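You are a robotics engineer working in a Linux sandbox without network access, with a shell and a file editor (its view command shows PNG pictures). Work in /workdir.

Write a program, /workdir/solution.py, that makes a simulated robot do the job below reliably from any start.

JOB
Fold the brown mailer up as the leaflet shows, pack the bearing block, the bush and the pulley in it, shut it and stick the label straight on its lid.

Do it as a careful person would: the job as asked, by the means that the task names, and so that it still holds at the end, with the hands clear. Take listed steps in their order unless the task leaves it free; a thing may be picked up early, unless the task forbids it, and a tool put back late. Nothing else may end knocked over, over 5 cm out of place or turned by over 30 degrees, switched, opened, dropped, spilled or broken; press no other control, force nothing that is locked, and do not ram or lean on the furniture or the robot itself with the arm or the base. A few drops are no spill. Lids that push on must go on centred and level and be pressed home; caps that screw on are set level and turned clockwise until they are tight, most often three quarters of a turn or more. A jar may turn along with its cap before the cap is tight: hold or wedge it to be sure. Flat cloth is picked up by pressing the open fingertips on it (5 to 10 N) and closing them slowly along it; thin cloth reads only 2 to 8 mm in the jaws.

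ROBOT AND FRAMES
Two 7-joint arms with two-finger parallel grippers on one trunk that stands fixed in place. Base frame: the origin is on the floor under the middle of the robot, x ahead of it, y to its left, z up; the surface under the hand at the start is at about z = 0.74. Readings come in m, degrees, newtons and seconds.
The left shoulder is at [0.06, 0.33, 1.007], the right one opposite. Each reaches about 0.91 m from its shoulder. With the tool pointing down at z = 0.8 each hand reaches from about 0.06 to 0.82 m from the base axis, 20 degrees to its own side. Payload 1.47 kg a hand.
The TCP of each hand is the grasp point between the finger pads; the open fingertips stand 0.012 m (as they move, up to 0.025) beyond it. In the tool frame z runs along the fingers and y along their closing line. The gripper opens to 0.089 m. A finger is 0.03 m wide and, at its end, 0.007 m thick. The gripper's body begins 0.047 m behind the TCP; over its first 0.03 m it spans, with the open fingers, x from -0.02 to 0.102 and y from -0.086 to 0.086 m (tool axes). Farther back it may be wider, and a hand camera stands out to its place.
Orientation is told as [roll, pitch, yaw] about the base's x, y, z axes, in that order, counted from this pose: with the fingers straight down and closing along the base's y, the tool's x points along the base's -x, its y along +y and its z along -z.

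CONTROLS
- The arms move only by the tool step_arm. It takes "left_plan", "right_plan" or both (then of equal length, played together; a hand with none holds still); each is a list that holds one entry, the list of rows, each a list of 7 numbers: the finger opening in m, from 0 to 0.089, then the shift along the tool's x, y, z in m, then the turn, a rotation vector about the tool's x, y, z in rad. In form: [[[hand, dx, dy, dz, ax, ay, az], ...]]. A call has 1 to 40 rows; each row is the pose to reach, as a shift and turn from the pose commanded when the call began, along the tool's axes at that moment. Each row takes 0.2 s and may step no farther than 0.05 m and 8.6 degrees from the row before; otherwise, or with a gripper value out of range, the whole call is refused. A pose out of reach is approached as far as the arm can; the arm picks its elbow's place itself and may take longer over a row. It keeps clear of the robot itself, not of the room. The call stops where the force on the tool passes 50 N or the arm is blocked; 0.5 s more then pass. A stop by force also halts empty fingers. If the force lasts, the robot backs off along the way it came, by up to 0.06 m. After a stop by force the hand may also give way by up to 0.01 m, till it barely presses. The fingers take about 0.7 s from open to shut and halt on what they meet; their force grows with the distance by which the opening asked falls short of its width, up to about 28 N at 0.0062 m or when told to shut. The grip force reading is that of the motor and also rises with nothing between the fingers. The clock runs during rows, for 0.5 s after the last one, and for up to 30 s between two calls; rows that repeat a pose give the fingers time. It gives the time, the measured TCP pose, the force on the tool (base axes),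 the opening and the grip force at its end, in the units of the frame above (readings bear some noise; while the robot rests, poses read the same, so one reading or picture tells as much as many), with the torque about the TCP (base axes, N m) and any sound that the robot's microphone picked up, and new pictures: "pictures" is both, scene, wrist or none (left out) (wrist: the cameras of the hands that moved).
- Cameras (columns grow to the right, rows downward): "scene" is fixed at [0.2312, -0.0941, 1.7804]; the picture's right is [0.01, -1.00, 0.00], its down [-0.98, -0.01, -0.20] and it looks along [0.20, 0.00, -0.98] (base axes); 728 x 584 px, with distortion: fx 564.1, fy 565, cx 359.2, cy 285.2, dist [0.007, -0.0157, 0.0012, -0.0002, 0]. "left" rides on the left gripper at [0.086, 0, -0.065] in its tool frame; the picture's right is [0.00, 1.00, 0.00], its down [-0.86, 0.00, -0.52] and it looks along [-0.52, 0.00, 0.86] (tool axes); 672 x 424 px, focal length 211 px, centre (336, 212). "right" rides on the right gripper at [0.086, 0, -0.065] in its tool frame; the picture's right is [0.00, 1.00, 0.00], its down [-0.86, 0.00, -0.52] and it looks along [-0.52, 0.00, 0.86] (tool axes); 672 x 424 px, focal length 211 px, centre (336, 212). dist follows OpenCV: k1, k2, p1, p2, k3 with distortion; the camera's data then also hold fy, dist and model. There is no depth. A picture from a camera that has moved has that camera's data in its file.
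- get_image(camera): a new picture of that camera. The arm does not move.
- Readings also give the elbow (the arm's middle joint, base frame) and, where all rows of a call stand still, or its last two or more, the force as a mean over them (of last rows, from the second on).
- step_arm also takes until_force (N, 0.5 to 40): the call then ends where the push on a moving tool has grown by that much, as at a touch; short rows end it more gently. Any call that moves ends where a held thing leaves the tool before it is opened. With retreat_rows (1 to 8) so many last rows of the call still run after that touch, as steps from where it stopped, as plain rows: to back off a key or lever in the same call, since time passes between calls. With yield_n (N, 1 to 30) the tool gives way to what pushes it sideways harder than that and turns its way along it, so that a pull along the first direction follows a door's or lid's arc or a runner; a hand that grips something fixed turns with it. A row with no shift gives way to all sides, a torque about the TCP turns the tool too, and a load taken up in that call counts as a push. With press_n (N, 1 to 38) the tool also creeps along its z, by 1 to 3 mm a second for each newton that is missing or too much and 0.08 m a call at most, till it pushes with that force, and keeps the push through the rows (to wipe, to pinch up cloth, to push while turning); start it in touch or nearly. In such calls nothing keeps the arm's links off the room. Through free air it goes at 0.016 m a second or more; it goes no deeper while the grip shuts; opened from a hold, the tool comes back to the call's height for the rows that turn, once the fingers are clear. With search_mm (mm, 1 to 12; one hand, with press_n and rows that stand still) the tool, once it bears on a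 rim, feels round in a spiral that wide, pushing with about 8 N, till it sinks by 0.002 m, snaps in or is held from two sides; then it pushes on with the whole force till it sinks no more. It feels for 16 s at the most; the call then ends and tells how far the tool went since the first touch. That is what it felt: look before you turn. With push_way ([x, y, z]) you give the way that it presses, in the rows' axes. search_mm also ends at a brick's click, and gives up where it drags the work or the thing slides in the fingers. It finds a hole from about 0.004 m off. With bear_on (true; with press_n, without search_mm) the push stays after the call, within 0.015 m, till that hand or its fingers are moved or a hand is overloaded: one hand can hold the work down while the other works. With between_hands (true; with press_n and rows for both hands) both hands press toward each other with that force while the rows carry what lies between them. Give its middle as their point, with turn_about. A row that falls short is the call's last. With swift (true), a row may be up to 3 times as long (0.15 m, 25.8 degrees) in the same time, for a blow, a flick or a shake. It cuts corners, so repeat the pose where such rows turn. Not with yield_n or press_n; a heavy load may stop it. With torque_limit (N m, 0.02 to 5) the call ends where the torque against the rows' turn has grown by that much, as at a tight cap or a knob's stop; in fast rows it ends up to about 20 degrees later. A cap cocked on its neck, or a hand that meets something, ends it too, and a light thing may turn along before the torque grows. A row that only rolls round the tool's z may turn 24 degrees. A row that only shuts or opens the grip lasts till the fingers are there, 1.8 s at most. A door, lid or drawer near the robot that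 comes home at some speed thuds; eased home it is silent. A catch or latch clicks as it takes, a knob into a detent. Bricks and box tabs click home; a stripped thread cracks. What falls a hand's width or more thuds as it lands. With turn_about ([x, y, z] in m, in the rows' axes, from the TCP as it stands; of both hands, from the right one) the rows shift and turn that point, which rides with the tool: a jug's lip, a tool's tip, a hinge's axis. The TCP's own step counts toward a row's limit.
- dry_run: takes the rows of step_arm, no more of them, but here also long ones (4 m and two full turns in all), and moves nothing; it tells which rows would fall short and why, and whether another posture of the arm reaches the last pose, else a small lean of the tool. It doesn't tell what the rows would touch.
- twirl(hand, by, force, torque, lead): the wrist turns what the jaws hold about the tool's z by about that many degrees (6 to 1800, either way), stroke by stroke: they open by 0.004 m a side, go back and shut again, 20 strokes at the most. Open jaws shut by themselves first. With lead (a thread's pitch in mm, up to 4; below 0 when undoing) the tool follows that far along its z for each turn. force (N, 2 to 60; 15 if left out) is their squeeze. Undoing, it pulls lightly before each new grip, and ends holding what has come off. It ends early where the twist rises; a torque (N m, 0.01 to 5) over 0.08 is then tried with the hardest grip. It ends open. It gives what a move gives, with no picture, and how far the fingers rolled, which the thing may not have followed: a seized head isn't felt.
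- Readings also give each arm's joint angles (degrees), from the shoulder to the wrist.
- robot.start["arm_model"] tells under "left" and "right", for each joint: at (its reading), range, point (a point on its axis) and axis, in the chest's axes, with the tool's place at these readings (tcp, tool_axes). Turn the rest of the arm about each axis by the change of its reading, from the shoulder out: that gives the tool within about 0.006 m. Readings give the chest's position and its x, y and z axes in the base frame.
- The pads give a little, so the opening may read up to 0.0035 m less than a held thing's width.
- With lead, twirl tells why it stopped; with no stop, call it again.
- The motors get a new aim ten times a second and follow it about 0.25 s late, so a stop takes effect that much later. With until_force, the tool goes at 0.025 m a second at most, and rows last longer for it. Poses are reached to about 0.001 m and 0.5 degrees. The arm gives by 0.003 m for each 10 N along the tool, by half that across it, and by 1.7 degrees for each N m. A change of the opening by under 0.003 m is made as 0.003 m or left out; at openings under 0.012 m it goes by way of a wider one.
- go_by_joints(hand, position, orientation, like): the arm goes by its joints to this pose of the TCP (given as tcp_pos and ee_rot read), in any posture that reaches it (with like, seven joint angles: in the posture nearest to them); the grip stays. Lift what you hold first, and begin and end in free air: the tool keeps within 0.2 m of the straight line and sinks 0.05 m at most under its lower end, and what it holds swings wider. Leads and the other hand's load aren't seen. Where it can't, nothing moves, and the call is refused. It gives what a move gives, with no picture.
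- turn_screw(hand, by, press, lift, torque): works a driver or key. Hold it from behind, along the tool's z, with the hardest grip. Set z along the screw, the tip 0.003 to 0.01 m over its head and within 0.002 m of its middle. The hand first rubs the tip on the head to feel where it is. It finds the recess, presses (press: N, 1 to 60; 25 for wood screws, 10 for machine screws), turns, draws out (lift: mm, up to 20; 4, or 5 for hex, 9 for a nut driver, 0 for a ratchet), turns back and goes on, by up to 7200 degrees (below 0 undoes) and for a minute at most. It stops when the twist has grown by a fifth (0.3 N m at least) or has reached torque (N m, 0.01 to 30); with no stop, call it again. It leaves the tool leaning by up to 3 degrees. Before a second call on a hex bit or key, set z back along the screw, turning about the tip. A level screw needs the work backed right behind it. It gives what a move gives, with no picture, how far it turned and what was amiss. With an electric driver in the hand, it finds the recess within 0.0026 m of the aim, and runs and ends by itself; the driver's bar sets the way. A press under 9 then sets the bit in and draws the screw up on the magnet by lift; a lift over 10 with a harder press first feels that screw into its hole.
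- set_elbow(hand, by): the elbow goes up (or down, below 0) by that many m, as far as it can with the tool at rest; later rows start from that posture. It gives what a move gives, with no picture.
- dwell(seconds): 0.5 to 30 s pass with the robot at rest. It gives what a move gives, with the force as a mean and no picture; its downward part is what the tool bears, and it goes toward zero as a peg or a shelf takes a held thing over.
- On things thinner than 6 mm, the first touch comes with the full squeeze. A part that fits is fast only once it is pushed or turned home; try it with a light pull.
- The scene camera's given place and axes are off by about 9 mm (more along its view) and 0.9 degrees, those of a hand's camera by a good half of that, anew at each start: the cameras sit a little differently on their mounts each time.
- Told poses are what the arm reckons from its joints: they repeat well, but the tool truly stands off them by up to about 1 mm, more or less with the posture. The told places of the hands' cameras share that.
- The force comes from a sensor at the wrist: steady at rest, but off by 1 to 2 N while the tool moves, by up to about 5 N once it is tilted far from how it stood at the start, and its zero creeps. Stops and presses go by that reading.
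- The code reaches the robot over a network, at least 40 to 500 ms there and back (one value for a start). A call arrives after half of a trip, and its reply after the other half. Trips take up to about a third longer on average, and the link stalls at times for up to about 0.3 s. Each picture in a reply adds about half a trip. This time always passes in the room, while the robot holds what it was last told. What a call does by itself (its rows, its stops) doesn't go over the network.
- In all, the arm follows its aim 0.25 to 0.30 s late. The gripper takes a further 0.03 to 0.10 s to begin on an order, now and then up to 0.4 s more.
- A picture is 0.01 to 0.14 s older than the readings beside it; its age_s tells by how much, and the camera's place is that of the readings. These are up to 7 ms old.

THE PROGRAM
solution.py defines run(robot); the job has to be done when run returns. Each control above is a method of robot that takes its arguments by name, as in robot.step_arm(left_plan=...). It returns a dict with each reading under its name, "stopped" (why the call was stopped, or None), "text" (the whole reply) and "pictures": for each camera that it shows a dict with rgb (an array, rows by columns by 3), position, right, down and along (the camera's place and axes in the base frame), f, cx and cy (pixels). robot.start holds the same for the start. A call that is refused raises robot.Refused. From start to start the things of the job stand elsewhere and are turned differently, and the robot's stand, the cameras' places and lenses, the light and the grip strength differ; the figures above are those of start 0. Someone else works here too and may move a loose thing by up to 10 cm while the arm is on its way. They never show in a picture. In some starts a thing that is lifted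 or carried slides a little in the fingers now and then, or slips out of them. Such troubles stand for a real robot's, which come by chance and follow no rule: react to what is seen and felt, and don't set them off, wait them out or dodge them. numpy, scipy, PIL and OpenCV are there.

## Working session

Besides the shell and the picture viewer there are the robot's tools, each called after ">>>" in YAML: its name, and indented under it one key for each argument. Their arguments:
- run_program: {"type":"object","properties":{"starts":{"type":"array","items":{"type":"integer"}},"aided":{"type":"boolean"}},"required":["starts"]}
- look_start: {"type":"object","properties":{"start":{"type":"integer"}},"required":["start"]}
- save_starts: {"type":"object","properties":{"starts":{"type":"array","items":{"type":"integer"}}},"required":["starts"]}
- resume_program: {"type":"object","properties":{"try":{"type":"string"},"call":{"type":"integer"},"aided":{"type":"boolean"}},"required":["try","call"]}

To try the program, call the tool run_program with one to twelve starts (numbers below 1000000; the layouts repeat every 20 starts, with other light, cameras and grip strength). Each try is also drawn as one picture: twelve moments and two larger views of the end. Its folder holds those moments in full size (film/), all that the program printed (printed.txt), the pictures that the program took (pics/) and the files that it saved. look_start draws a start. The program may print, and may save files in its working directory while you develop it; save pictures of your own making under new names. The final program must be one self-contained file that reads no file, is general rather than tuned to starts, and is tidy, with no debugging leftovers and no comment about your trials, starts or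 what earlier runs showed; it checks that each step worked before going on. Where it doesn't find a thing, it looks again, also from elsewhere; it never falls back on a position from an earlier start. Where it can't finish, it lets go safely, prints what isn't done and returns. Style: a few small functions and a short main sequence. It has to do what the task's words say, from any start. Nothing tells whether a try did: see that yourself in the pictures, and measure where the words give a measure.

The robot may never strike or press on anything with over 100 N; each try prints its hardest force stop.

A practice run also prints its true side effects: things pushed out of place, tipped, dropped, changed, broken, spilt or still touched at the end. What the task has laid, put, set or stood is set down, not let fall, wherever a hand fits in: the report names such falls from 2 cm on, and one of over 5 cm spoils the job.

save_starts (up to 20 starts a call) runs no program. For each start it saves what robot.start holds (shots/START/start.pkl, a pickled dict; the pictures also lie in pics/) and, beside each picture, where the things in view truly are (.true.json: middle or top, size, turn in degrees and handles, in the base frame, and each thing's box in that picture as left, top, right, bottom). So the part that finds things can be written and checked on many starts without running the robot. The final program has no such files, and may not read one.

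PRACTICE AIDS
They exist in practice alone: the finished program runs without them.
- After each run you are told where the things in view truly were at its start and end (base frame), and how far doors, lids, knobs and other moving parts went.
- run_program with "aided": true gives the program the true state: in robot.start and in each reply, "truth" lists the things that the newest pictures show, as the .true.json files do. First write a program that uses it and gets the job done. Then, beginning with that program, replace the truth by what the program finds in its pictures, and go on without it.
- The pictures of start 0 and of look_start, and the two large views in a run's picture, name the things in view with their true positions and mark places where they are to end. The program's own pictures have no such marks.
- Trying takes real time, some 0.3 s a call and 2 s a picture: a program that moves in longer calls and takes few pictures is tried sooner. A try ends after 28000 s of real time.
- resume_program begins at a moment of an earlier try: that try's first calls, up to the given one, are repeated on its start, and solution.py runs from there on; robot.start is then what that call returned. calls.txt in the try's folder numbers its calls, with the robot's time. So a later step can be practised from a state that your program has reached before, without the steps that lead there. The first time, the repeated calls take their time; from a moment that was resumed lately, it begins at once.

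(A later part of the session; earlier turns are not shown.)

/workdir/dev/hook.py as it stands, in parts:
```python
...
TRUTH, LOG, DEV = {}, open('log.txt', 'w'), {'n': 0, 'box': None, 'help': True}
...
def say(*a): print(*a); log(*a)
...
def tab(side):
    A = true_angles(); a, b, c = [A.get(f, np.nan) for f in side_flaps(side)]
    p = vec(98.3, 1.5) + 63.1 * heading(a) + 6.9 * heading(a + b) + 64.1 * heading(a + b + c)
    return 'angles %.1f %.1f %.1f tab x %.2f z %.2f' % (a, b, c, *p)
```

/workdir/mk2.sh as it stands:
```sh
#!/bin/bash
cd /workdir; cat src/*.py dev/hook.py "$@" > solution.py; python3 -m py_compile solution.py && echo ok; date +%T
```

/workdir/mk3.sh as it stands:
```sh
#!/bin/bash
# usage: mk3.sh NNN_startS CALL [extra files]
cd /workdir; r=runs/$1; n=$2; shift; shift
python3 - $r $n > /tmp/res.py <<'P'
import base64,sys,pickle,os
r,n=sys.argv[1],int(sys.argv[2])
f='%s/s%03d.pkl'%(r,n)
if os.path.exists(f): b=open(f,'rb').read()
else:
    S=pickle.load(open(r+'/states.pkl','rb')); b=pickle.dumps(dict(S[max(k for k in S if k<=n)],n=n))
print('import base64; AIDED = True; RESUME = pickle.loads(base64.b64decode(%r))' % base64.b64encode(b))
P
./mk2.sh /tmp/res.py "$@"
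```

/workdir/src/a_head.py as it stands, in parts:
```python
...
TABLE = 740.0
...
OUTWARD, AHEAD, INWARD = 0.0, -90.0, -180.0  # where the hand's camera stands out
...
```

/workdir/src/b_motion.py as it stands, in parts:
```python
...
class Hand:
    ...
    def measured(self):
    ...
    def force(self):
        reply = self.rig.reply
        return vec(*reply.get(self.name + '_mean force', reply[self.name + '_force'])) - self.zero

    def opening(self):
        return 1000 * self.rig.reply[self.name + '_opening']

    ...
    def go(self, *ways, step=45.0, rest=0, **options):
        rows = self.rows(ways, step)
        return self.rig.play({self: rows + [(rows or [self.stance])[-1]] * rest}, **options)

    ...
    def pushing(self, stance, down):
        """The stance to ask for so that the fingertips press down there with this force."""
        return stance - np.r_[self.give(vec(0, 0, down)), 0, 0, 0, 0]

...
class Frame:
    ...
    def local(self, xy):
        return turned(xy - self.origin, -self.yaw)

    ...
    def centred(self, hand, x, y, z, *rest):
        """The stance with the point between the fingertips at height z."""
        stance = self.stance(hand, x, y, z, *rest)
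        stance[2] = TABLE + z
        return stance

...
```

>>> resume_program:
  try: "101_start27"
  call: 158
  aided: true

```text
start 27: the program ran to its end; ended at 377 s after 23 calls; force stops 0; side effects: ship box left front ear is still touched; ship box left back ear is still touched; ship box right side is still touched; ship box right roll is still touched; ship box right inner is still touched; ship box left dust is still touched; picture: runs/105_start27/film.png
truly, at the start (base frame, m): brown mailer middle [0.413, 0.144, 0.741], turned -58.0 degrees; bearing block middle [0.47, 0.55, 0.748], turned -89.0 degrees; brown mailer inside top [0.416, 0.146, 0.743], turned -58.0 degrees; bush middle [0.34, 0.58, 0.748], turned -97.0 degrees; pulley middle [0.451, 0.467, 0.748], turned 1.0 degrees; label middle [0.407, -0.296, 0.815], turned -68.0 degrees; brown mailer right outer wall middle [0.482, 0.033, 0.741], turned to -0.0 degrees (shut 90.0, open 0.0); brown mailer right wall top middle [0.5, 0.004, 0.741], turned to 0.0 degrees (shut 90.0, open 0.0); brown mailer right front ear middle [0.404, -0.002, 0.741], turned to -0.0 degrees (shut 90.0, open 0.0); brown mailer right inner wall middle [0.518, -0.025, 0.741], turned to 0.0 degrees (shut 90.0, open 0.0); brown mailer right back ear middle [0.547, 0.087, 0.741], turned to 0.0 degrees (shut 90.0, open 0.0); brown mailer front wall middle [0.34, 0.098, 0.741], turned to 0.0 degrees (shut 90.0, open 0.0); brown mailer back wall middle [0.485, 0.189, 0.741], turned to -0.0 degrees (shut 90.0, open 0.0); brown mailer right lid wing middle [0.615, 0.14, 0.741], turned to 0.0 degrees (shut 90.0, open 0.0); brown mailer left inner wall middle [0.307, 0.313, 0.741], turned to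 0.0 degrees (shut 90.0, open 0.0); brown mailer lid middle [0.557, 0.233, 0.741], turned to -0.0 degrees (shut 90.0, open 0.0)
truly, at the end (base frame, m): brown mailer middle [0.462, 0.123, 0.741], turned 92.0 degrees; bearing block middle [0.47, 0.55, 0.748], turned -89.0 degrees; brown mailer inside top [0.458, 0.123, 0.743], turned 92.0 degrees; bush middle [0.34, 0.58, 0.748], turned -97.0 degrees; pulley middle [0.451, 0.467, 0.748], turned 1.0 degrees; label middle [0.407, -0.296, 0.815], turned -68.0 degrees; brown mailer right inner wall middle [0.459, 0.214, 0.776], turned to 108.6 degrees (shut 90.0, open 0.0); brown mailer right outer wall middle [0.459, 0.221, 0.773], turned to 89.9 degrees (shut 90.0, open 0.0); brown mailer right wall top middle [0.459, 0.218, 0.806], turned to 69.5 degrees (shut 90.0, open 0.0); brown mailer right front ear middle [0.489, 0.219, 0.771], turned to 89.5 degrees (shut 90.0, open 0.0); brown mailer right back ear middle [0.43, 0.217, 0.771], turned to 89.5 degrees (shut 90.0, open 0.0); brown mailer left front ear middle [0.495, 0.027, 0.771], turned to 84.6 degrees (shut 90.0, open 0.0); brown mailer left back ear middle [0.436, 0.024, 0.771], turned to 83.5 degrees (shut 90.0, open 0.0); brown mailer left lid wing middle [0.411, 0.011, 0.857], turned to -1.3 degrees (shut 90.0, open 0.0); brown mailer left outer wall middle [0.467, -0.007, 0.742], turned to 0.8 degrees (shut 90.0, open 0.0); brown mailer left wall top middle [0.468, -0.042, 0.742], turned to -0.4 degrees (shut 90.0, open 0.0)
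truly, parts that move: brown mailer right outer wall turns from 90 (shut) to 0 (open) degrees: -0 at the start, -0 to 90.2 on the way, 89.9 at the end; brown mailer right wall top turns from 90 (shut) to 0 (open) degrees: 0 at the start, 0 to 69.5 on the way, 69.5 at the end; brown mailer right front ear turns from 90 (shut) to 0 (open) degrees: -0 at the start, -0 to 89.7 on the way, 89.5 at the end; brown mailer right inner wall turns from 90 (shut) to 0 (open) degrees: 0 at the start, 0 to 117.2 on the way, 108.6 at the end; brown mailer right back ear turns from 90 (shut) to 0 (open) degrees: 0 at the start, 0 to 89.7 on the way, 89.5 at the end; brown mailer front wall turns from 90 (shut) to 0 (open) degrees: 0 at the start, 0 to 0 on the way, 0 at the end; brown mailer back wall turns from 90 (shut) to 0 (open) degrees: -0 at the start, -0 to -0 on the way, -0 at the end; brown mailer right lid wing turns from 90 (shut) to 0 (open) degrees: 0 at the start, -1.4 to 0 on the way, -1.4 at the end
161 (89.75, 100.25, 16) x 95.4 z 24.3 op 11.2 grip 0.8 F [0.4 0.1 1.2] angles 90.2 59.8 117.2 tab x 88.97 z 4.03 0
163 (89.75, 100.25, 10, 24) x 95.8 z 18.1 op 10.8 grip 2.0 F [-0.9  2.2 29.2] angles 89.9 69.4 108.8 tab x 89.83 z 2.97 0
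165 (93.0, 97.0, 10, 24) x 96.0 z 18.1 op 10.4 grip 15.4 F [-0.4  0.9 29.1] angles 89.9 69.5 110.4 tab x 91.73 z 2.93 0
167 (93.0, 97.0, 10, 21) x 96.4 z 18.1 op 10.1 grip 13.2 F [ 0.4  1.5 24.8] angles 90.0 69.4 110.6 tab x 91.84 z 2.93 0
169 (93.0, 97.0, 10, 18) x 96.4 z 18.1 op 9.7 grip 12.9 F [-0.4  2.1 20.9] angles 90.0 69.3 110.7 tab x 91.85 z 2.94 0
171 (93.0, 97.0, 10, 15) x 96.4 z 18.1 op 9.7 grip 12.8 F [ 0.6  1.8 18.2] angles 90.0 69.2 110.8 tab x 91.85 z 2.95 0
173 (93.0, 97.0, 10, 12) x 96.3 z 18.1 op 9.7 grip 12.4 F [-0.1  2.3 14.4] angles 90.0 69.1 110.9 tab x 91.85 z 2.96 0
175 (93.0, 97.0, 10, 9) x 96.3 z 18.2 op 9.7 grip 13.4 F [-0.8  1.6 12.7] angles 90.0 69.0 111.0 tab x 91.86 z 2.97 0
177 (93.0, 97.0, 10, 6) x 96.2 z 18.6 op 9.7 grip 13.1 F [0.3 2.5 8.3] angles 90.0 68.8 111.2 tab x 91.87 z 3.00 0
179 (93.0, 97.0, 10, 3) x 96.2 z 18.9 op 9.7 grip 13.3 F [-1.4  3.2  7.1] angles 90.0 68.6 111.4 tab x 91.88 z 3.02 0
181 (90.0, 100.0, 10, 24) x 95.5 z 17.8 op 11.2 grip 1.9 F [-0.1  1.4 26.5] angles 89.9 69.5 108.6 tab x 89.71 z 2.97 0
steps  end@181
label [-417.2   67.5] yaw 20 [0.815, 0.816]
```

```bash
cd /workdir && cat > dev/x13.py <<'E'
def experiment(rig, box, parts, label, edge):
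    hand, holder = rig.left, rig.right
    def stance(gap, z, force=0, tilt=0):
        s = box.centred(hand, 95 + 0.5 * tilt, 18, z + 8, AHEAD, (-tilt, -32), gap)
        return hand.pushing(s, force)
    def work(*ways, step=6, show=True):
        hand.go(*[stance(*way) for way in ways], step=step, rest=2)
        if show:
            rig.robot.get_image(camera='left')
            say(DEV['n'], ways[-1], 'x %.1f z %.1f op %.1f grip %.1f F %s' % (box.local(hand.measured()[:2])[0], hand.measured()[2] - TABLE, hand.opening(), rig.reply['left_gripper_force'], hand.force()), tab(-1), rig.clicks)
    work((18, 17), show=False)
    work((10, 16))
    work((10, 12, 8), (10, 10, 18), step=1.5)
    for tilt in (1, 2, 3, 4, 5, 6, 7, 8):
        work((10, 10, 18, tilt), step=0.2)
        if rig.clicks: break
    work((12, 10, 24), step=1.5)
E
./mk3.sh 101_start27 158 dev/x13.py
```

```text
ok
15:34:40
```

>>> resume_program:
  try: "101_start27"
  call: 158
  aided: true

```text
start 27: the program ran to its end; ended at 379 s after 25 calls; force stops 0; side effects: ship box left front ear is still touched; ship box left back ear is still touched; ship box right side is still touched; ship box right roll is still touched; ship box right inner is still touched; ship box left dust is still touched; picture: runs/106_start27/film.png
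truly, at the start (base frame, m): brown mailer middle [0.413, 0.144, 0.741], turned -58.0 degrees; bearing block middle [0.47, 0.55, 0.748], turned -89.0 degrees; brown mailer inside top [0.416, 0.146, 0.743], turned -58.0 degrees; bush middle [0.34, 0.58, 0.748], turned -97.0 degrees; pulley middle [0.451, 0.467, 0.748], turned 1.0 degrees; label middle [0.407, -0.296, 0.815], turned -68.0 degrees; brown mailer right outer wall middle [0.482, 0.033, 0.741], turned to -0.0 degrees (shut 90.0, open 0.0); brown mailer right wall top middle [0.5, 0.004, 0.741], turned to 0.0 degrees (shut 90.0, open 0.0); brown mailer right front ear middle [0.404, -0.002, 0.741], turned to -0.0 degrees (shut 90.0, open 0.0); brown mailer right inner wall middle [0.518, -0.025, 0.741], turned to 0.0 degrees (shut 90.0, open 0.0); brown mailer right back ear middle [0.547, 0.087, 0.741], turned to 0.0 degrees (shut 90.0, open 0.0); brown mailer front wall middle [0.34, 0.098, 0.741], turned to 0.0 degrees (shut 90.0, open 0.0); brown mailer back wall middle [0.485, 0.189, 0.741], turned to -0.0 degrees (shut 90.0, open 0.0); brown mailer right lid wing middle [0.615, 0.14, 0.741], turned to 0.0 degrees (shut 90.0, open 0.0); brown mailer left inner wall middle [0.307, 0.313, 0.741], turned to 0.0 degrees (shut 90.0, open 0.0); brown mailer lid middle [0.557, 0.233, 0.741], turned to -0.0 degrees (shut 90.0, open 0.0)
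truly, at the end (base frame, m): brown mailer middle [0.463, 0.122, 0.741], turned 92.0 degrees; bearing block middle [0.47, 0.55, 0.748], turned -89.0 degrees; brown mailer inside top [0.459, 0.122, 0.743], turned 92.0 degrees; bush middle [0.34, 0.58, 0.748], turned -97.0 degrees; pulley middle [0.451, 0.467, 0.748], turned 1.0 degrees; label middle [0.407, -0.296, 0.815], turned -68.0 degrees; brown mailer right inner wall middle [0.461, 0.212, 0.776], turned to 104.8 degrees (shut 90.0, open 0.0); brown mailer right outer wall middle [0.46, 0.221, 0.773], turned to 89.6 degrees (shut 90.0, open 0.0); brown mailer right wall top middle [0.461, 0.218, 0.806], turned to 70.0 degrees (shut 90.0, open 0.0); brown mailer right front ear middle [0.49, 0.218, 0.771], turned to 89.5 degrees (shut 90.0, open 0.0); brown mailer left front ear middle [0.495, 0.027, 0.771], turned to 86.3 degrees (shut 90.0, open 0.0); brown mailer left back ear middle [0.436, 0.025, 0.771], turned to 85.4 degrees (shut 90.0, open 0.0); brown mailer left lid wing middle [0.412, 0.011, 0.857], turned to -1.3 degrees (shut 90.0, open 0.0); brown mailer left outer wall middle [0.467, -0.008, 0.742], turned to 0.6 degrees (shut 90.0, open 0.0); brown mailer left wall top middle [0.468, -0.042, 0.742], turned to -0.4 degrees (shut 90.0, open 0.0); brown mailer right lid wing middle [0.406, 0.231, 0.857], turned to -1.4 degrees (shut 90.0, open 0.0)
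truly, parts that move: brown mailer right outer wall turns from 90 (shut) to 0 (open) degrees: -0 at the start, -0 to 90.3 on the way, 89.6 at the end; brown mailer right wall top turns from 90 (shut) to 0 (open) degrees: 0 at the start, 0 to 70 on the way, 70 at the end; brown mailer right front ear turns from 90 (shut) to 0 (open) degrees: -0 at the start, -0 to 89.8 on the way, 89.5 at the end; brown mailer right inner wall turns from 90 (shut) to 0 (open) degrees: 0 at the start, 0 to 118.1 on the way, 104.8 at the end; brown mailer right back ear turns from 90 (shut) to 0 (open) degrees: 0 at the start, 0 to 89.8 on the way, 89.5 at the end; brown mailer front wall turns from 90 (shut) to 0 (open) degrees: 0 at the start, 0 to 0 on the way, 0 at the end; brown mailer back wall turns from 90 (shut) to 0 (open) degrees: -0 at the start, -0 to -0 on the way, -0 at the end; brown mailer right lid wing turns from 90 (shut) to 0 (open) degrees: 0 at the start, -1.4 to 0 on the way, -1.4 at the end
161 (10, 16) x 95.6 z 24.1 op 10.4 grip 1.7 F [-0.1  1.   1. ] angles 90.3 60.0 118.1 tab x 90.19 z 3.94 0
163 (10, 10, 18) x 95.7 z 18.6 op 10.8 grip 2.4 F [-2.2  2.5 23.6] angles 89.9 69.3 108.9 tab x 89.83 z 2.99 0
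165 (10, 10, 18, 1) x 95.8 z 18.5 op 11.2 grip 2.2 F [-2.5  1.5 23.9] angles 89.9 69.4 108.8 tab x 89.83 z 2.97 0
168 (10, 10, 18, 2) x 96.8 z 18.9 op 10.4 grip 1.3 F [-4.9  2.8 26.1] angles 90.0 69.2 110.7 tab x 91.74 z 2.95 0
170 (10, 10, 18, 3) x 96.9 z 19.0 op 10.4 grip 2.4 F [-3.9  2.6 25.5] angles 90.0 69.2 110.8 tab x 91.85 z 2.95 0
172 (10, 10, 18, 4) x 97.2 z 19.1 op 10.8 grip 2.8 F [-4.3  2.8 25.8] angles 90.0 69.2 110.8 tab x 91.85 z 2.95 0
174 (10, 10, 18, 5) x 97.4 z 19.2 op 11.2 grip 4.4 F [-1.9  1.8 24.4] angles 90.0 69.2 110.8 tab x 91.85 z 2.95 0
176 (10, 10, 18, 6) x 97.7 z 19.3 op 11.9 grip 6.0 F [-2.2  2.1 24.1] angles 90.0 69.2 110.8 tab x 91.85 z 2.95 0
178 (10, 10, 18, 7) x 97.9 z 19.5 op 12.2 grip 6.2 F [-1.9  2.3 24.2] angles 90.0 69.2 110.8 tab x 91.85 z 2.95 0
180 (10, 10, 18, 8) x 98.3 z 19.3 op 13.7 grip 7.8 F [-2.   2.2 26.1] angles 90.0 69.2 110.9 tab x 91.96 z 2.95 0
183 (12, 10, 24) x 93.4 z 18.1 op 14.0 grip 6.2 F [ 0.3 -0.7 30.6] angles 89.6 70.0 104.8 tab x 86.02 z 3.21 0
steps  end@183
label [-416.1   68.5] yaw 20 [0.815, 0.816]
```

```bash
cd /workdir && grep -E "^16[5-8]" runs/106_start27/log.txt | cut -c1-330; cat > dev/x13.py <<'E'
def experiment(rig, box, parts, label, edge):
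    hand, holder = rig.left, rig.right
    def stance(gap, z, force=0, tilt=0):
        s = box.centred(hand, 95 + 0.73 * tilt, 18, z + 8, AHEAD, (-tilt, -32), gap)
        return hand.pushing(s, force)
    def work(*ways, step=6, show=True):
        hand.go(*[stance(*way) for way in ways], step=step, rest=2)
        if show:
            rig.robot.get_image(camera='left')
            say(DEV['n'], ways[-1], 'x %.1f z %.1f op %.1f grip %.1f F %s' % (box.local(hand.measured()[:2])[0], hand.measured()[2] - TABLE, hand.opening(), rig.reply['left_gripper_force'], hand.force()), tab(-1), rig.clicks)
    work((18, 17), show=False)
    work((10, 16))
    work((10, 12, 8), (10, 10, 18), step=1.5)
    work((15, 10, 18))
    for tilt in (3, 5, 7, 9, 4, 0):
        work((15, 10, 18, tilt), step=0.2)
        if rig.clicks: break
    work((12, 10, 24), step=1.5)
E
./mk3.sh 101_start27 158 dev/x13.py
```

```text
165 (10, 10, 18, 1) x 95.8 z 18.5 op 11.2 grip 2.2 F [-2.5  1.5 23.9] angles 89.9 69.4 108.8 tab x 89.83 z 2.97 0
167 t=362 experiment<run l tip [96.8 16.3] 18.9 err [-0.7 -6.6 10.6] F [2.9 4.9] 26.1 op 10.4 q3 -3 q7 10 
168 (10, 10, 18, 2) x 96.8 z 18.9 op 10.4 grip 1.3 F [-4.9  2.8 26.1] angles 90.0 69.2 110.7 tab x 91.74 z 2.95 0
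ok
15:37:02
```

>>> resume_program:
  try: "101_start27"
  call: 158
  aided: true

```text
start 27: the program ran to its end; ended at 390 s after 21 calls; force stops 0; side effects: ship box left front ear is still touched; ship box left back ear is still touched; ship box right side is still touched; ship box right roll is still touched; ship box left dust is still touched; picture: runs/107_start27/film.png
truly, at the start (base frame, m): brown mailer middle [0.413, 0.144, 0.741], turned -58.0 degrees; bearing block middle [0.47, 0.55, 0.748], turned -89.0 degrees; brown mailer inside top [0.416, 0.146, 0.743], turned -58.0 degrees; bush middle [0.34, 0.58, 0.748], turned -97.0 degrees; pulley middle [0.451, 0.467, 0.748], turned 1.0 degrees; label middle [0.407, -0.296, 0.815], turned -68.0 degrees; brown mailer right outer wall middle [0.482, 0.033, 0.741], turned to -0.0 degrees (shut 90.0, open 0.0); brown mailer right wall top middle [0.5, 0.004, 0.741], turned to 0.0 degrees (shut 90.0, open 0.0); brown mailer right front ear middle [0.404, -0.002, 0.741], turned to -0.0 degrees (shut 90.0, open 0.0); brown mailer right inner wall middle [0.518, -0.025, 0.741], turned to 0.0 degrees (shut 90.0, open 0.0); brown mailer right back ear middle [0.547, 0.087, 0.741], turned to 0.0 degrees (shut 90.0, open 0.0); brown mailer front wall middle [0.34, 0.098, 0.741], turned to 0.0 degrees (shut 90.0, open 0.0); brown mailer back wall middle [0.485, 0.189, 0.741], turned to -0.0 degrees (shut 90.0, open 0.0); brown mailer right lid wing middle [0.615, 0.14, 0.741], turned to 0.0 degrees (shut 90.0, open 0.0); brown mailer left inner wall middle [0.307, 0.313, 0.741], turned to 0.0 degrees (shut 90.0, open 0.0); brown mailer lid middle [0.557, 0.233, 0.741], turned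 to -0.0 degrees (shut 90.0, open 0.0)
truly, at the end (base frame, m): brown mailer middle [0.463, 0.123, 0.741], turned 92.0 degrees; bearing block middle [0.47, 0.55, 0.748], turned -89.0 degrees; brown mailer inside top [0.459, 0.123, 0.743], turned 92.0 degrees; bush middle [0.34, 0.58, 0.748], turned -97.0 degrees; pulley middle [0.451, 0.467, 0.748], turned 1.0 degrees; label middle [0.407, -0.296, 0.815], turned -68.0 degrees; brown mailer right inner wall middle [0.46, 0.214, 0.776], turned to 107.9 degrees (shut 90.0, open 0.0); brown mailer right outer wall middle [0.46, 0.221, 0.773], turned to 89.8 degrees (shut 90.0, open 0.0); brown mailer right wall top middle [0.46, 0.218, 0.806], turned to 69.9 degrees (shut 90.0, open 0.0); brown mailer right front ear middle [0.489, 0.219, 0.771], turned to 89.5 degrees (shut 90.0, open 0.0); brown mailer right back ear middle [0.43, 0.217, 0.771], turned to 89.5 degrees (shut 90.0, open 0.0); brown mailer left front ear middle [0.495, 0.027, 0.771], turned to 84.8 degrees (shut 90.0, open 0.0); brown mailer left back ear middle [0.436, 0.024, 0.771], turned to 83.5 degrees (shut 90.0, open 0.0); brown mailer left lid wing middle [0.411, 0.011, 0.857], turned to -1.3 degrees (shut 90.0, open 0.0); brown mailer left outer wall middle [0.466, -0.007, 0.742], turned to 0.8 degrees (shut 90.0, open 0.0); brown mailer left wall top middle [0.467, -0.042, 0.742], turned to -0.4 degrees (shut 90.0, open 0.0)
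truly, parts that move: brown mailer right outer wall turns from 90 (shut) to 0 (open) degrees: -0 at the start, -0 to 90.3 on the way, 89.8 at the end; brown mailer right wall top turns from 90 (shut) to 0 (open) degrees: 0 at the start, 0 to 69.9 on the way, 69.9 at the end; brown mailer right front ear turns from 90 (shut) to 0 (open) degrees: -0 at the start, -0 to 89.8 on the way, 89.5 at the end; brown mailer right inner wall turns from 90 (shut) to 0 (open) degrees: 0 at the start, 0 to 118.1 on the way, 107.9 at the end; brown mailer right back ear turns from 90 (shut) to 0 (open) degrees: 0 at the start, 0 to 89.8 on the way, 89.5 at the end; brown mailer front wall turns from 90 (shut) to 0 (open) degrees: 0 at the start, 0 to 0 on the way, 0 at the end; brown mailer back wall turns from 90 (shut) to 0 (open) degrees: -0 at the start, -0 to -0 on the way, -0 at the end; brown mailer right lid wing turns from 90 (shut) to 0 (open) degrees: 0 at the start, -1.4 to 0 on the way, -1.4 at the end
161 (10, 16) x 95.6 z 24.1 op 10.4 grip 1.7 F [-0.1  1.   1. ] angles 90.3 60.0 118.1 tab x 90.19 z 3.94 0
163 (10, 10, 18) x 95.7 z 18.7 op 10.8 grip 2.3 F [-1.7  2.3 22.9] angles 89.9 69.2 109.0 tab x 89.84 z 3.00 0
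165 (15, 10, 18) x 95.4 z 18.1 op 14.8 grip 0.3 F [-1.5  1.1 21.2] angles 89.9 69.5 106.4 tab x 87.26 z 3.10 0
167 (15, 10, 18, 3) x 96.6 z 18.4 op 16.6 grip 3.6 F [-3.   1.3 22.1] angles 89.9 69.4 106.7 tab x 87.48 z 3.10 0
169 (15, 10, 18, 5) x 98.3 z 18.7 op 15.8 grip 2.9 F [-2.2  1.9 22.6] angles 89.9 69.3 109.4 tab x 90.39 z 2.97 0
171 (15, 10, 18, 7) x 99.9 z 18.7 op 16.6 grip 4.1 F [-2.8  1.6 24.8] angles 90.0 69.4 110.6 tab x 91.84 z 2.93 0
173 (15, 10, 18, 9) x 100.3 z 18.9 op 17.3 grip 6.0 F [-2.4  1.1 24.4] angles 90.0 69.3 110.7 tab x 91.85 z 2.94 0
175 (15, 10, 18, 4) x 97.2 z 18.7 op 14.8 grip 0.7 F [ 1.2 -0.3 21. ] angles 89.9 69.4 108.7 tab x 89.72 z 2.98 0
177 (15, 10, 18, 0) x 93.5 z 18.4 op 14.8 grip 1.0 F [-1.3 -1.1 21.7] angles 89.8 69.9 108.1 tab x 89.59 z 2.94 0
179 (12, 10, 24) x 94.1 z 18.1 op 13.7 grip 3.9 F [-0.  -0.3 26.9] angles 89.8 69.9 107.9 tab x 89.36 z 2.95 0
steps  end@179
label [-417.1   68.5] yaw 20 [0.815, 0.816]
```

```bash
cd /workdir && wc -l src/*.py && cat src/a_head.py src/b_motion.py
```

```text
   45 src/a_head.py
  237 src/b_motion.py
  292 src/c_see.py
  181 src/d_place.py
  251 src/e_fold.py
  124 src/f_pack.py
   85 src/g_lid.py
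   80 src/h_label.py
   28 src/i_main.py
 1323 total
"""Fold a cardboard mailer, pack three parts in it, shut it and label it.

Lengths are in mm and angles in degrees. The mailer's frame has its origin on the table under the
middle of the base panel, x along the box and y toward the lid. A stance is seven numbers: the
place of the fingertips, the turn of the hand, its lean along x and y, and the finger opening.
"""
import re
from contextlib import suppress
from itertools import takewhile

import cv2
import numpy as np
from scipy.optimize import least_squares
from scipy.spatial.transform import Rotation

TABLE = 740.0
REACH = 695.0  # of a wrist from its shoulder
OUTWARD, AHEAD, INWARD = 0.0, -90.0, -180.0  # where the hand's camera stands out
DOWN = np.diag([-1.0, 1.0, -1.0])


class Trouble(Exception):
    """A step did not work."""


def vec(*values):
    return np.array(values, float)


def heading(angle):
    return vec(np.cos(np.radians(angle)), np.sin(np.radians(angle)))


def rotation(axis, angle):
    return cv2.Rodrigues(np.radians(angle) * np.asarray(axis, float))[0]


def turned(xy, angle):
    return np.asarray(xy, float) @ rotation((0, 0, 1), angle)[:2, :2].T


def wrap(angle, period=360.0):
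    return (angle + period / 2) % period - period / 2


# ---------------------------------------------------------------- moving the arms

def tip_length(opening):
    """How far the fingertips stand beyond the TCP."""
    return np.sqrt(55.0 ** 2 - (opening / 2 - 8.9) ** 2) - 29.77


def tool_pose(stance):
    """TCP and tool axes of a stance in the base frame."""
    axes = rotation((-stance[5], stance[4], 0), 1) @ rotation((0, 0, 1), stance[3]) @ DOWN
    return stance[:3] - axes[:, 2] * tip_length(stance[6]), axes


def natural_joints(side, stance):
    """Joint angles of an unswung posture that comes near a stance."""
    tcp, axes = tool_pose(stance)
    wrist = tcp - 250 * axes[:, 2] - vec(60, -330 * side, 0)
    bearing = np.degrees(np.arctan2(wrist[1], wrist[0]))
    return [side * bearing, 0, 0, 115, 0, 65, np.clip(side * (bearing - stance[3]) - 180, -170, 170)]


def row_count(change, step):
    """How many rows a change of stance takes."""
    lean = np.hypot(*change[4:6])
    shift = np.linalg.norm(change[:3]) + 0.45 * lean + 0.3 * abs(change[6])
    only_rolls = np.abs(np.delete(change, 3)).max() < 1e-6
    return int(max(shift / step, np.hypot(change[3], lean) / (23 if only_rolls else 8.2)) - 1e-6) + 1


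class Hand:
    def __init__(self, rig, name):
        self.rig, self.name = rig, name
        self.side = 1 if name == 'right' else -1
        self.shoulder = vec(60, -330 * self.side)
        turn = -self.side * (rig.reply[name + '_joint angles'][6] + 180)
        self.stance = vec(0, 0, 0, turn, 0, 0, np.clip(self.opening(), 0, 89))
        self.zero, self.mount, self.white = np.zeros(3), np.zeros(6), None
        self.resync()

    def measured(self):
        reply = self.rig.reply
        axes = Rotation.from_euler('xyz', reply[self.name + '_ee_rot'], degrees=True).as_matrix() @ DOWN
        back = -axes[:, 2]
        lean = back[:2] / np.sinc(np.arccos(min(back[2], 1)) / np.pi) * 180 / np.pi
        flat = rotation((lean[1], -lean[0], 0), 1) @ axes @ DOWN
        turn = self.stance[3] + wrap(np.degrees(np.arctan2(flat[1, 0], flat[0, 0])) - self.stance[3])
        tip = 1000 * vec(*reply[self.name + '_tcp_pos']) - back * tip_length(self.stance[6])
        return np.r_[tip, turn, lean, self.stance[6]]

    def resync(self):
        self.stance = self.measured()

    def force(self):
        reply = self.rig.reply
        return vec(*reply.get(self.name + '_mean force', reply[self.name + '_force'])) - self.zero

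    def opening(self):
        return 1000 * self.rig.reply[self.name + '_opening']

    def holds(self):
        return self.opening() > self.stance[6] + 3

    def solids(self):
        """The corners of generous shapes round each finger and round the gripper's body."""
        tcp, axes = tool_pose(self.stance)
        pad, tip = self.opening() / 2, tip_length(self.opening())
        finger = vec(*[(x, y, z) for x in (-22, 22) for y, z in ((pad - 6, tip + 6), (pad + 14, tip + 6), (pad / 2 - 6, -55), (pad + 60, -55))])
        body = np.mgrid[-45:46:90, -55:56:110, -400:-39:360].reshape(3, -1).T
        return tcp + vec(finger, finger * (1, -1, 1), body) @ axes.T

    def shifted(self, x=0, y=0, z=0, opening=None):
        stance = self.stance + vec(x, y, z, 0, 0, 0, 0)
        stance[6] = stance[6] if opening is None else opening
        return stance

    def rows(self, ways, step=45.0):
        """Rows along stances; a way is a stance, or a stance with the longest step toward it."""
        rows, last = [], self.stance
        for way in ways:
            goal, longest = way if isinstance(way, tuple) else (way, step)
            rows += list(np.linspace(last, goal, row_count(goal - last, longest) + 1)[1:])
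            last = goal
        return rows

    def go(self, *ways, step=45.0, rest=0, **options):
        rows = self.rows(ways, step)
        return self.rig.play({self: rows + [(rows or [self.stance])[-1]] * rest}, **options)

    def jump(self, stance):
        """Go by the joints, which also brings the arm back to an unswung posture."""
        tcp, axes = tool_pose(np.r_[stance[:6], self.stance[6]])
        self.rig.order(
            self.rig.robot.go_by_joints, hand=self.name, position=(tcp / 1000).tolist(),
            orientation=Rotation.from_matrix(axes @ DOWN).as_euler('xyz', degrees=True).tolist(),
            like=[float(q) for q in natural_joints(self.side, stance)])
        self.stance = np.r_[stance[:6], self.stance[6]]

    def give(self, force):
        """How far the arm yields to a force on the fingertips."""
        reach = self.stance[:2] - self.shoulder
        axes = rotation((0, 0, 1), np.degrees(np.arctan2(reach[1], reach[0])))
        far = np.linalg.norm(reach) / 500
        return axes @ vec((0.68, 0, 0.36 * far), (0, 0.7 * far ** 2, 0), (0.36 * far, 0, 0.68 * far)) @ axes.T @ force

    def tare(self):
        self.zero = self.zero + self.force()

    def bear(self, force, within):
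        """Lean on what the fingertips touch until it pushes back with this force."""
        touch = self.stance[:3]
        for _ in range(4):
            missing = force - self.force()
            if np.linalg.norm(missing) < within:
                return
            self.go(self.shifted(*-self.give(missing)), step=4, rest=2)
            if np.linalg.norm(self.measured()[:3] - touch) > 9:
                raise Trouble('the fingertips found no hold')

    def pushing(self, stance, down):
        """The stance to ask for so that the fingertips press down there with this force."""
        return stance - np.r_[self.give(vec(0, 0, down)), 0, 0, 0, 0]

    def back_off(self):
        """Take the load off, let go and draw the fingers back along their length."""
        touch = np.r_[self.measured()[:3], self.stance[3:]]
        touch[6] = max(touch[6], 18 * (self.opening() > 1.5))
        back = -tool_pose(touch)[1][:, 2]
        way = np.clip((TABLE + 100 - touch[2]) / max(back[2], 0.1), 0, 110)
        self.go((touch, 10), touch + np.r_[way * back, 0, 0, 0, 0], step=30)

    def astray(self):
        """Whether the elbow has wandered far from its natural place, or the tool from its stance."""
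        return abs(self.rig.reply[self.name + '_joint angles'][2]) > 50 or np.abs(self.measured() - self.stance).max() > 1.5


class Rig:
    def __init__(self, robot):
        self.robot, self.reply, self.clicks = robot, robot.start, 0
        self.hands = self.left, self.right = Hand(self, 'left'), Hand(self, 'right')

    def other(self, hand):
        return self.left if hand is self.right else self.right

    def order(self, control, **arguments):
        try:
            self.reply = control(**arguments)
        except self.robot.Refused as refusal:
            raise Trouble(f'a move was refused: {refusal}')

    def together(self, *ways, **options):
        """Move both hands in step; a way is their stances, or these with the longest step toward them."""
        plans = {hand: [hand.stance] for hand in self.hands}
        for way in ways + ways[-1:]:
            stances, step = way if isinstance(way, tuple) else (way, 45)
            count = max(row_count(stances[hand] - plans[hand][-1], step) for hand in self.hands)
            for hand, rows in plans.items():
                rows += list(np.linspace(rows[-1], stances[hand], count + 1)[1:])
        return self.play({hand: rows[1:] for hand, rows in plans.items()}, **options)

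    def play(self, plans, **options):
        """Play rows for one hand or both. Tells whether the call ended at a touch."""
        length = max(len(rows) for rows in plans.values())
        plans = {hand: rows + (rows or [hand.stance])[-1:] * (length - len(rows)) for hand, rows in plans.items()}
        done = 0
        while done < length:
            call = {}
            for hand, rows in plans.items():
                tcp, axes = tool_pose(hand.stance)
                call[hand.name + '_plan'] = [[
                    [row[6] / 1000, *(axes.T @ (pose[0] - tcp) / 1000), *Rotation.from_matrix(axes.T @ pose[1]).as_rotvec()]
                    for row, pose in ((row, tool_pose(row)) for row in rows[done:done + 40])]]
            call = {key: np.array(plan).tolist() for key, plan in call.items()}
            self.order(self.robot.step_arm, **call, **options)
            self.clicks += ' '.join(re.findall('heard:.*', self.reply['text'])).count('click')
            stopped = self.reply['stopped'] or ''
            short = 'out of reach' in self.reply['text']
            found = re.search(r'row (\d+)', self.reply['text']) if stopped or short else None
            done = done + int(found.group(1)) if found else min(done + 40, length)
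            for hand, rows in plans.items():
                hand.stance = rows[done - 1].copy()
            if 'held thing left' in stopped:  # a stop also takes the load off the idle hand
                plans = {hand: plans.get(hand, [hand.stance] * length) for hand in self.hands}
            for hand in self.hands if stopped else plans if short else ():
                hand.resync()
            if short:
                raise Trouble('a pose is out of reach')
            if 'held thing left' in stopped:
                done -= 1
            elif stopped and 'until_force' in options and 'limit' not in stopped:
                return True
            elif stopped:
                raise Trouble('the arm was stopped: ' + stopped)
        return False


class Frame:
    """A place and a turn on the table. For a hand, x counts toward that hand's own side."""

    def __init__(self, *pose):
        self.pose = vec(*pose)

    @property
    def origin(self):
        return self.pose[:2]

    @property
    def yaw(self):
        return self.pose[2]

    def local(self, xy):
        return turned(xy - self.origin, -self.yaw)

    def point(self, x, y, z=0.0):
        return np.r_[self.origin + turned((x, y), self.yaw), TABLE + z]

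    def direction(self, hand, x, y):
        return np.r_[turned((-hand.side * x, y), self.yaw), 0]

    def stance(self, hand, x, y, z, turn, lean=(0, 0), opening=0):
        """The stance whose lowest fingertip corner is at height z; far out, the hand leans to get there."""
        stance = np.r_[self.point(-hand.side * x, y, z), wrap(self.yaw - 90) - hand.side * (270 + turn),
                       self.direction(hand, *lean)[:2], opening]
        reach = stance[:2] + 4.3 * stance[4:6] - hand.shoulder
        stance[4:6] -= reach * max(0.0, 1 - REACH / np.linalg.norm(reach)) / 4.3
        stance[2] += np.abs(tool_pose(stance)[1][2, :2]) @ (15, 7 + opening / 2)
        return stance

    def centred(self, hand, x, y, z, *rest):
        """The stance with the point between the fingertips at height z."""
        stance = self.stance(hand, x, y, z, *rest)
        stance[2] = TABLE + z
        return stance

    def padded(self, hand, x, z, opening, lean, finger):
        """The stance with the tip of the outer (1) or inner (-1) finger's pad at x and z."""
        x, z = vec(x, z) - finger * opening / 2 * heading(-lean)
        return self.centred(hand, x, 0, z, AHEAD, (lean, 0), opening)
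```

```bash
cd /workdir && cat src/e_fold.py
```

```text
# ---------------------------------------------------------------- standing the front and back walls and their ears

def hold(hand, box, x, y, turn, lean, opening, force, brace=(0, 0), worked=()):
    """Press the card down at a place, braced against the other hand's push."""
    hand.go(*[box.stance(hand, x, y, z, turn, lean, opening) for z in (110, 14)], rest=2)
    hand.tare()
    hand.go(box.stance(hand, x, y, 2.5, turn, lean, opening), step=6)
    hand.bear(box.direction(hand, *brace) + vec(0, 0, force), 4)
    confirm(box, hand.rig.other(hand), worked=worked)


def lever(hand, box, stance, outward, force, angle, follow=1.0, step=49):
    """Lift a flap by the friction of the fingertips on its edge; stance(lift, out, up) follows that edge."""
    def push(lift):
        return force * (heading(lift)[0] * box.direction(hand, *outward) + vec(0, 0, heading(lift)[1]))

    hand.go(stance(0, 7, 90), stance(0, 7, 10), rest=2)
    hand.tare()
    hand.go((stance(0, 7, 0), 6), (stance(0, 0, 0), 2.5))
    hand.bear(push(0) + vec(0, 0, 1.8), 0.12 * force + 0.4)
    offset = hand.stance[:3] - stance(0, 0, 0)[:3] + hand.give(push(0))
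    hand.go(*[stance(lift, 0, 0) + np.r_[offset - hand.give(push(follow * lift)), 0, 0, 0, 0]
              for lift in np.linspace(0, angle, int(angle / 10.5) + 2)[1:]], step=step)
    hand.go(stance(angle, 4, 4), stance(angle, 18, 10))


def pry(hand, box, crease, force, angle):
    """Lift the front edge of the blank about a crease, so that the crease keeps a first bend."""
    def stance(lift, out, up):
        reach, z = (117 + crease) * heading(lift)
        return box.stance(hand, 32, crease - reach - 7 - out, z + up - 0.7, OUTWARD)

    hand.go(box.stance(hand, 120, -130, 130, OUTWARD))
    lever(hand, box, stance, (0, -1), force, angle)
    hand.go(box.stance(hand, 150, -110, 190, OUTWARD), hover(hand, box), rest=2)


def swing(length, angle):
    """Fingertip place (outward from the crease, height) that holds a wall at an angle."""
    cos, sin = heading(angle)
    if angle <= 90:
        return length * cos + 1.5 * sin + 13, max(2.0, length * sin - np.interp(angle, (45, 80), (30, 15)))
    proud = 1.5 + max(0.0, 6 * sin + 9 * cos)
    return (length - 15) * cos + proud * sin + 7, 1.5 + (length - 15) * sin - proud * cos


def sweep(hand, box, way, start, touch):
    """Swing the front (way -1) or back wall (way 1) as far over as it goes, and hold it there till the crease has set.

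    touch(angle) tells at which x and how far from the crease the fingertips push.
    """
    def stance(angle, out=0.0, up=0.0):
        x, length = touch(angle)
        reach, z = swing(length, angle)
        return box.stance(hand, x, way * (54 + reach + out), z + up, OUTWARD, (12, 0))

    def arc(first, last):
        return [stance(angle) for angle in np.linspace(first, last, int(abs(last - first) / 9) + 2)]

    hand.go(box.stance(hand, 210, way * (54 + swing(touch(start)[1], start)[0]), 150, OUTWARD),
            stance(start, 15, 70), stance(start, 15, 12), (stance(start, 8), 10), *arc(start, 135), (stance(153), 5), step=30)
    hand.rig.order(hand.rig.robot.dwell, seconds=20)
    hand.go(*arc(144, 72), stance(72, 15), stance(72, 15, 40), box.stance(hand, 220, way * 90, 170, OUTWARD), step=35)


def fold_ear(hand, box, way):
    """Swing the ear of the front (way -1) or back wall (way 1) right round to that wall, on the hand's own side."""
    def stance(x, y, z=9):
        return box.stance(hand, x, way * y, z, AHEAD, (50, 0))

    hand.go(stance(190, 82, 90), stance(160, 82, 20), (stance(134, 82), 20),
            *[(stance(x, y), 15) for x, y in ((132, 62), (125, 46), (113, 33), (98, 23), (80, 20), (66, 25), (62, 31))], rest=2)
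    hand.go(stance(66, 24), stance(90, 20), stance(120, 20, 30), stance(170, 20, 90), step=25)


def stand_walls(rig, box):
    worker, holder = rig.left, rig.right

    def start_creases():
        if box[BACK] < 8:
            hold(holder, box, -15, 90, OUTWARD, (8, 6), 16, 30, (0, 3))
            pry(worker, box, 54, 8, 72)
            box.bent([BACK], 20)
            holder.back_off()
        hold(holder, box, -8, 30, OUTWARD, (8, 5), 10, 31, (0, 7), [BACK])
        if box[BACK] < 8:
            raise Trouble('the back wall kept no bend')
        if box[FRONT] < 15:
            pry(worker, box, -54, 15, 68)
            box.bent([FRONT], 30)

    def stand(flap, way, touch):
        def work():
            hold(holder, box, 187, 0, OUTWARD, (8, 0), 66, 28, worked=[flap])
            sweep(worker, box, way, max(box[flap] - 10, 14), touch)
            box.bent([flap], 82)

        insist(rig, box, f'stand the {flap[0]}', work, [flap], lambda: box[flap] >= 72)

    insist(rig, box, 'start the creases', start_creases, [BACK, FRONT], lambda: box[BACK] >= 12 and box[FRONT] >= 15)
    stand(BACK, 1, lambda angle: [np.interp(angle, (108, 135), ends) for ends in ((110, 55), (158, 63))])
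    stand(FRONT, -1, lambda angle: (-60, 63))


def fold_ears(rig, box, hand):
    ears = {1: ('back ear', hand.side), -1: ('front ear', hand.side)}

    def work():
        hold(rig.other(hand), box, 35, -6, AHEAD, (8, 0), 20, 30)
        for way, ear in ears.items():
            fold_ear(hand, box, way)
            box.bent([ear], 88)

    insist(rig, box, 'fold the ears in', work, ears.values(), lambda: min(box[ear] for ear in ears.values()) >= 60)


# ---------------------------------------------------------------- rolling the side walls in

def lift_flap(hand, box):
    """Bend the end of the side flap up, so that a finger fits under it."""
    def stance(lift, out, up):
        reach, z = 64.3 * heading(lift)
        return box.padded(hand, 166 + reach + out, z + up + 0.6, 24, 10, 1)

    hand.go(box.stance(hand, 240, 0, 120, AHEAD, opening=24))
    lever(hand, box, stance, (1, 0), 8, 54, 0.6, 12)
    hand.go(stance(0, 30, 60))


def roll_side(hand, box):
    """Raise the side flap from below, roll its end over the ears and take it between the fingers."""
    def outer(x, z, opening=36, lean=20):
        return box.padded(hand, x, z, opening, lean, 1)

    def rising(angle, radius=109):
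        return outer(*(vec(98.3, 1.5) + radius * heading(angle)))

    def over(angle, opening, lean):
        return outer(*(vec(96.5, 71.3) + 47 * heading(angle)), opening, lean)

    def inner(x, z, lean=0):
        return box.padded(hand, x, z, 102.5 - x, lean, -1)

    hand.go(outer(240, 70), outer(236, 6), rest=1)
    hand.go((rising(2, 125), 5), *[(rising(angle, radius), 10) for angle, radius in ((10, 121), (20, 117), (30, 113), (45, 109))],
            *[(rising(angle), 14) for angle in (55, 65, 75, 85, 95, 108)], rest=2)
    hand.go(over(150, 36, 25), over(175, 36, 30), over(175, 0, 30), outer(52, 76, 0, 0),
            inner(51, 77, -3), inner(50, 55), inner(60, 37), step=10, rest=2)


def raise_side(hand, box):
    """Push a half-rolled side flap upright again and take it between the fingers."""
    def outer(angle, opening=75, lean=45, radius=45):
        return box.padded(hand, *(vec(101, 1.5) + radius * heading(angle)), opening, lean, 1)

    hand.go(outer(45, radius=170), outer(14, radius=125), outer(18, radius=95), rest=1)
    hand.go(*[outer(angle) for angle in (40, 55, 70, 80, 90)], outer(90, 58, 25), outer(90, 51, 0),
            box.padded(hand, 102.5, 37, 42.5, 0, 1), step=10, rest=2)


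def draw_walls(hand, box):
    """Pull the front and back walls upright: press on the tips of their ears on the hand's own side, and close the fingers."""
    def stance(z, opening, lean=0, force=0):
        return hand.pushing(box.centred(hand, 98, 1, z, OUTWARD, (0, lean), opening), force)

    hand.back_off()
    hand.go(box.stance(hand, 170, -10, 130, AHEAD, opening=20), box.stance(hand, 170, -10, 130, OUTWARD, opening=46),
            stance(90, 46, -8), stance(70, 46, -3), rest=1)
    hand.tare()
    for way in ((61, 46, -3, 3), (59, 39, -4, 6), (57, 32, -5, 9), (55, 25, -6, 12), (52, 18, -7, 17)):
        hand.go(stance(*way), rest=2)
    if hand.force()[2] < 10:
        raise Trouble('the fingers lost the ears')


def astride(hand, box, inner, outer, z, force=0, y=18):
    """The stance with a finger on either side of a side wall, leaning away from the lid."""
    return hand.pushing(box.stance(hand, (inner + outer) / 2, y, z, AHEAD, (0, -32), outer - inner), force)


def seat_side(hand, box):
    """Press the top of the side wall flat, and its inner wall home until the tabs click.

    The tabs meet their slots only while the fingers leave the wall a little play, so several gaps are tried.
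    """
    def work(*ways, step=6):
        hand.go(*[astride(hand, box, *way) for way in ways], step=step, rest=2)

    work((64, 101, 30, 0, 12), (70, 101, 19), (78, 101, 18))
    work((78, 101, 13, 15), (68, 105, 10, 22), (66, 105, 9, 25))
    work((67, 103, 14), (72, 101, 18))
    for gap in (9, 10, 8, 9.5, 11, 7):
        pinch = 95 - gap / 2, 95 + gap / 2
        work((86, 104, 17))
        work((*pinch, 16))
        work((*pinch, 12, 8), (*pinch, 10, 24), step=1.5)
        if hand.force()[2] < 12:
            raise Trouble('the side wall is not between the fingers')
        if hand.rig.clicks < 2:
            work((88, 102, 10, 20), (88, 102, 12, 8), (*pinch, 10, 24), step=1.5)
        if hand.rig.clicks >= 2:
            return work((88, 102, 9, 24))
    raise Trouble('the tabs did not click')


def hold_wall(hand, box):
    """Hold the mailer down by its finished side wall."""
    hand.go(box.stance(hand, 150, -10, 130, AHEAD, opening=45),
            *[astride(hand, box, *way) for way in ((70, 115, 90), (78, 108, 24), (92, 98.5, 20))], rest=1)
    hand.go(astride(hand, box, 92, 98.5, 8, 12), step=6, rest=2)
    confirm(box, hand.rig.other(hand))


def close_side(rig, box, hand, first):
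    holder = rig.other(hand)
    flaps, ears = side_flaps(hand.side), [('front ear', hand.side), ('back ear', hand.side)]

    def work():
        if first:
            hold(holder, box, 35, 0, AHEAD, (8, 0), 20, 30)
        else:
            hold_wall(holder, box)
        outer, ridge, inner = box.pose[places(flaps)]
        if outer > 15:
            raise_side(hand, box)
        else:
            if outer + ridge + inner < 25:
                lift_flap(hand, box)
            box.bent(flaps, 50)
            roll_side(hand, box)
        try:
            if first:
                draw_walls(holder, box)
            seat_side(hand, box)
        finally:  # a wall that is not locked would spring open and wedge between the fingers
            hand.go(np.r_[hand.measured()[:6], 40] + vec(0, 0, 8, 0, 0, 0, 0), hand.shifted(z=TABLE + 45 - hand.stance[2], opening=89), step=8)
        box.bent(flaps + ears + [FRONT, BACK], 90)

    rig.clicks = 0
    insist(rig, box, 'lock a side wall', work, flaps[:1] + [FRONT, BACK] * first, lambda: rig.clicks >= 2 and box[flaps[0]] > 80)
    box.locked(flaps + ears + [FRONT, BACK] * (not first))


def fold(rig, box):
    stand_walls(rig, box)
    for hand in rig.hands:
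        fold_ears(rig, box, hand)
    close_side(rig, box, rig.left, first=True)
    close_side(rig, box, rig.right, first=False)
```

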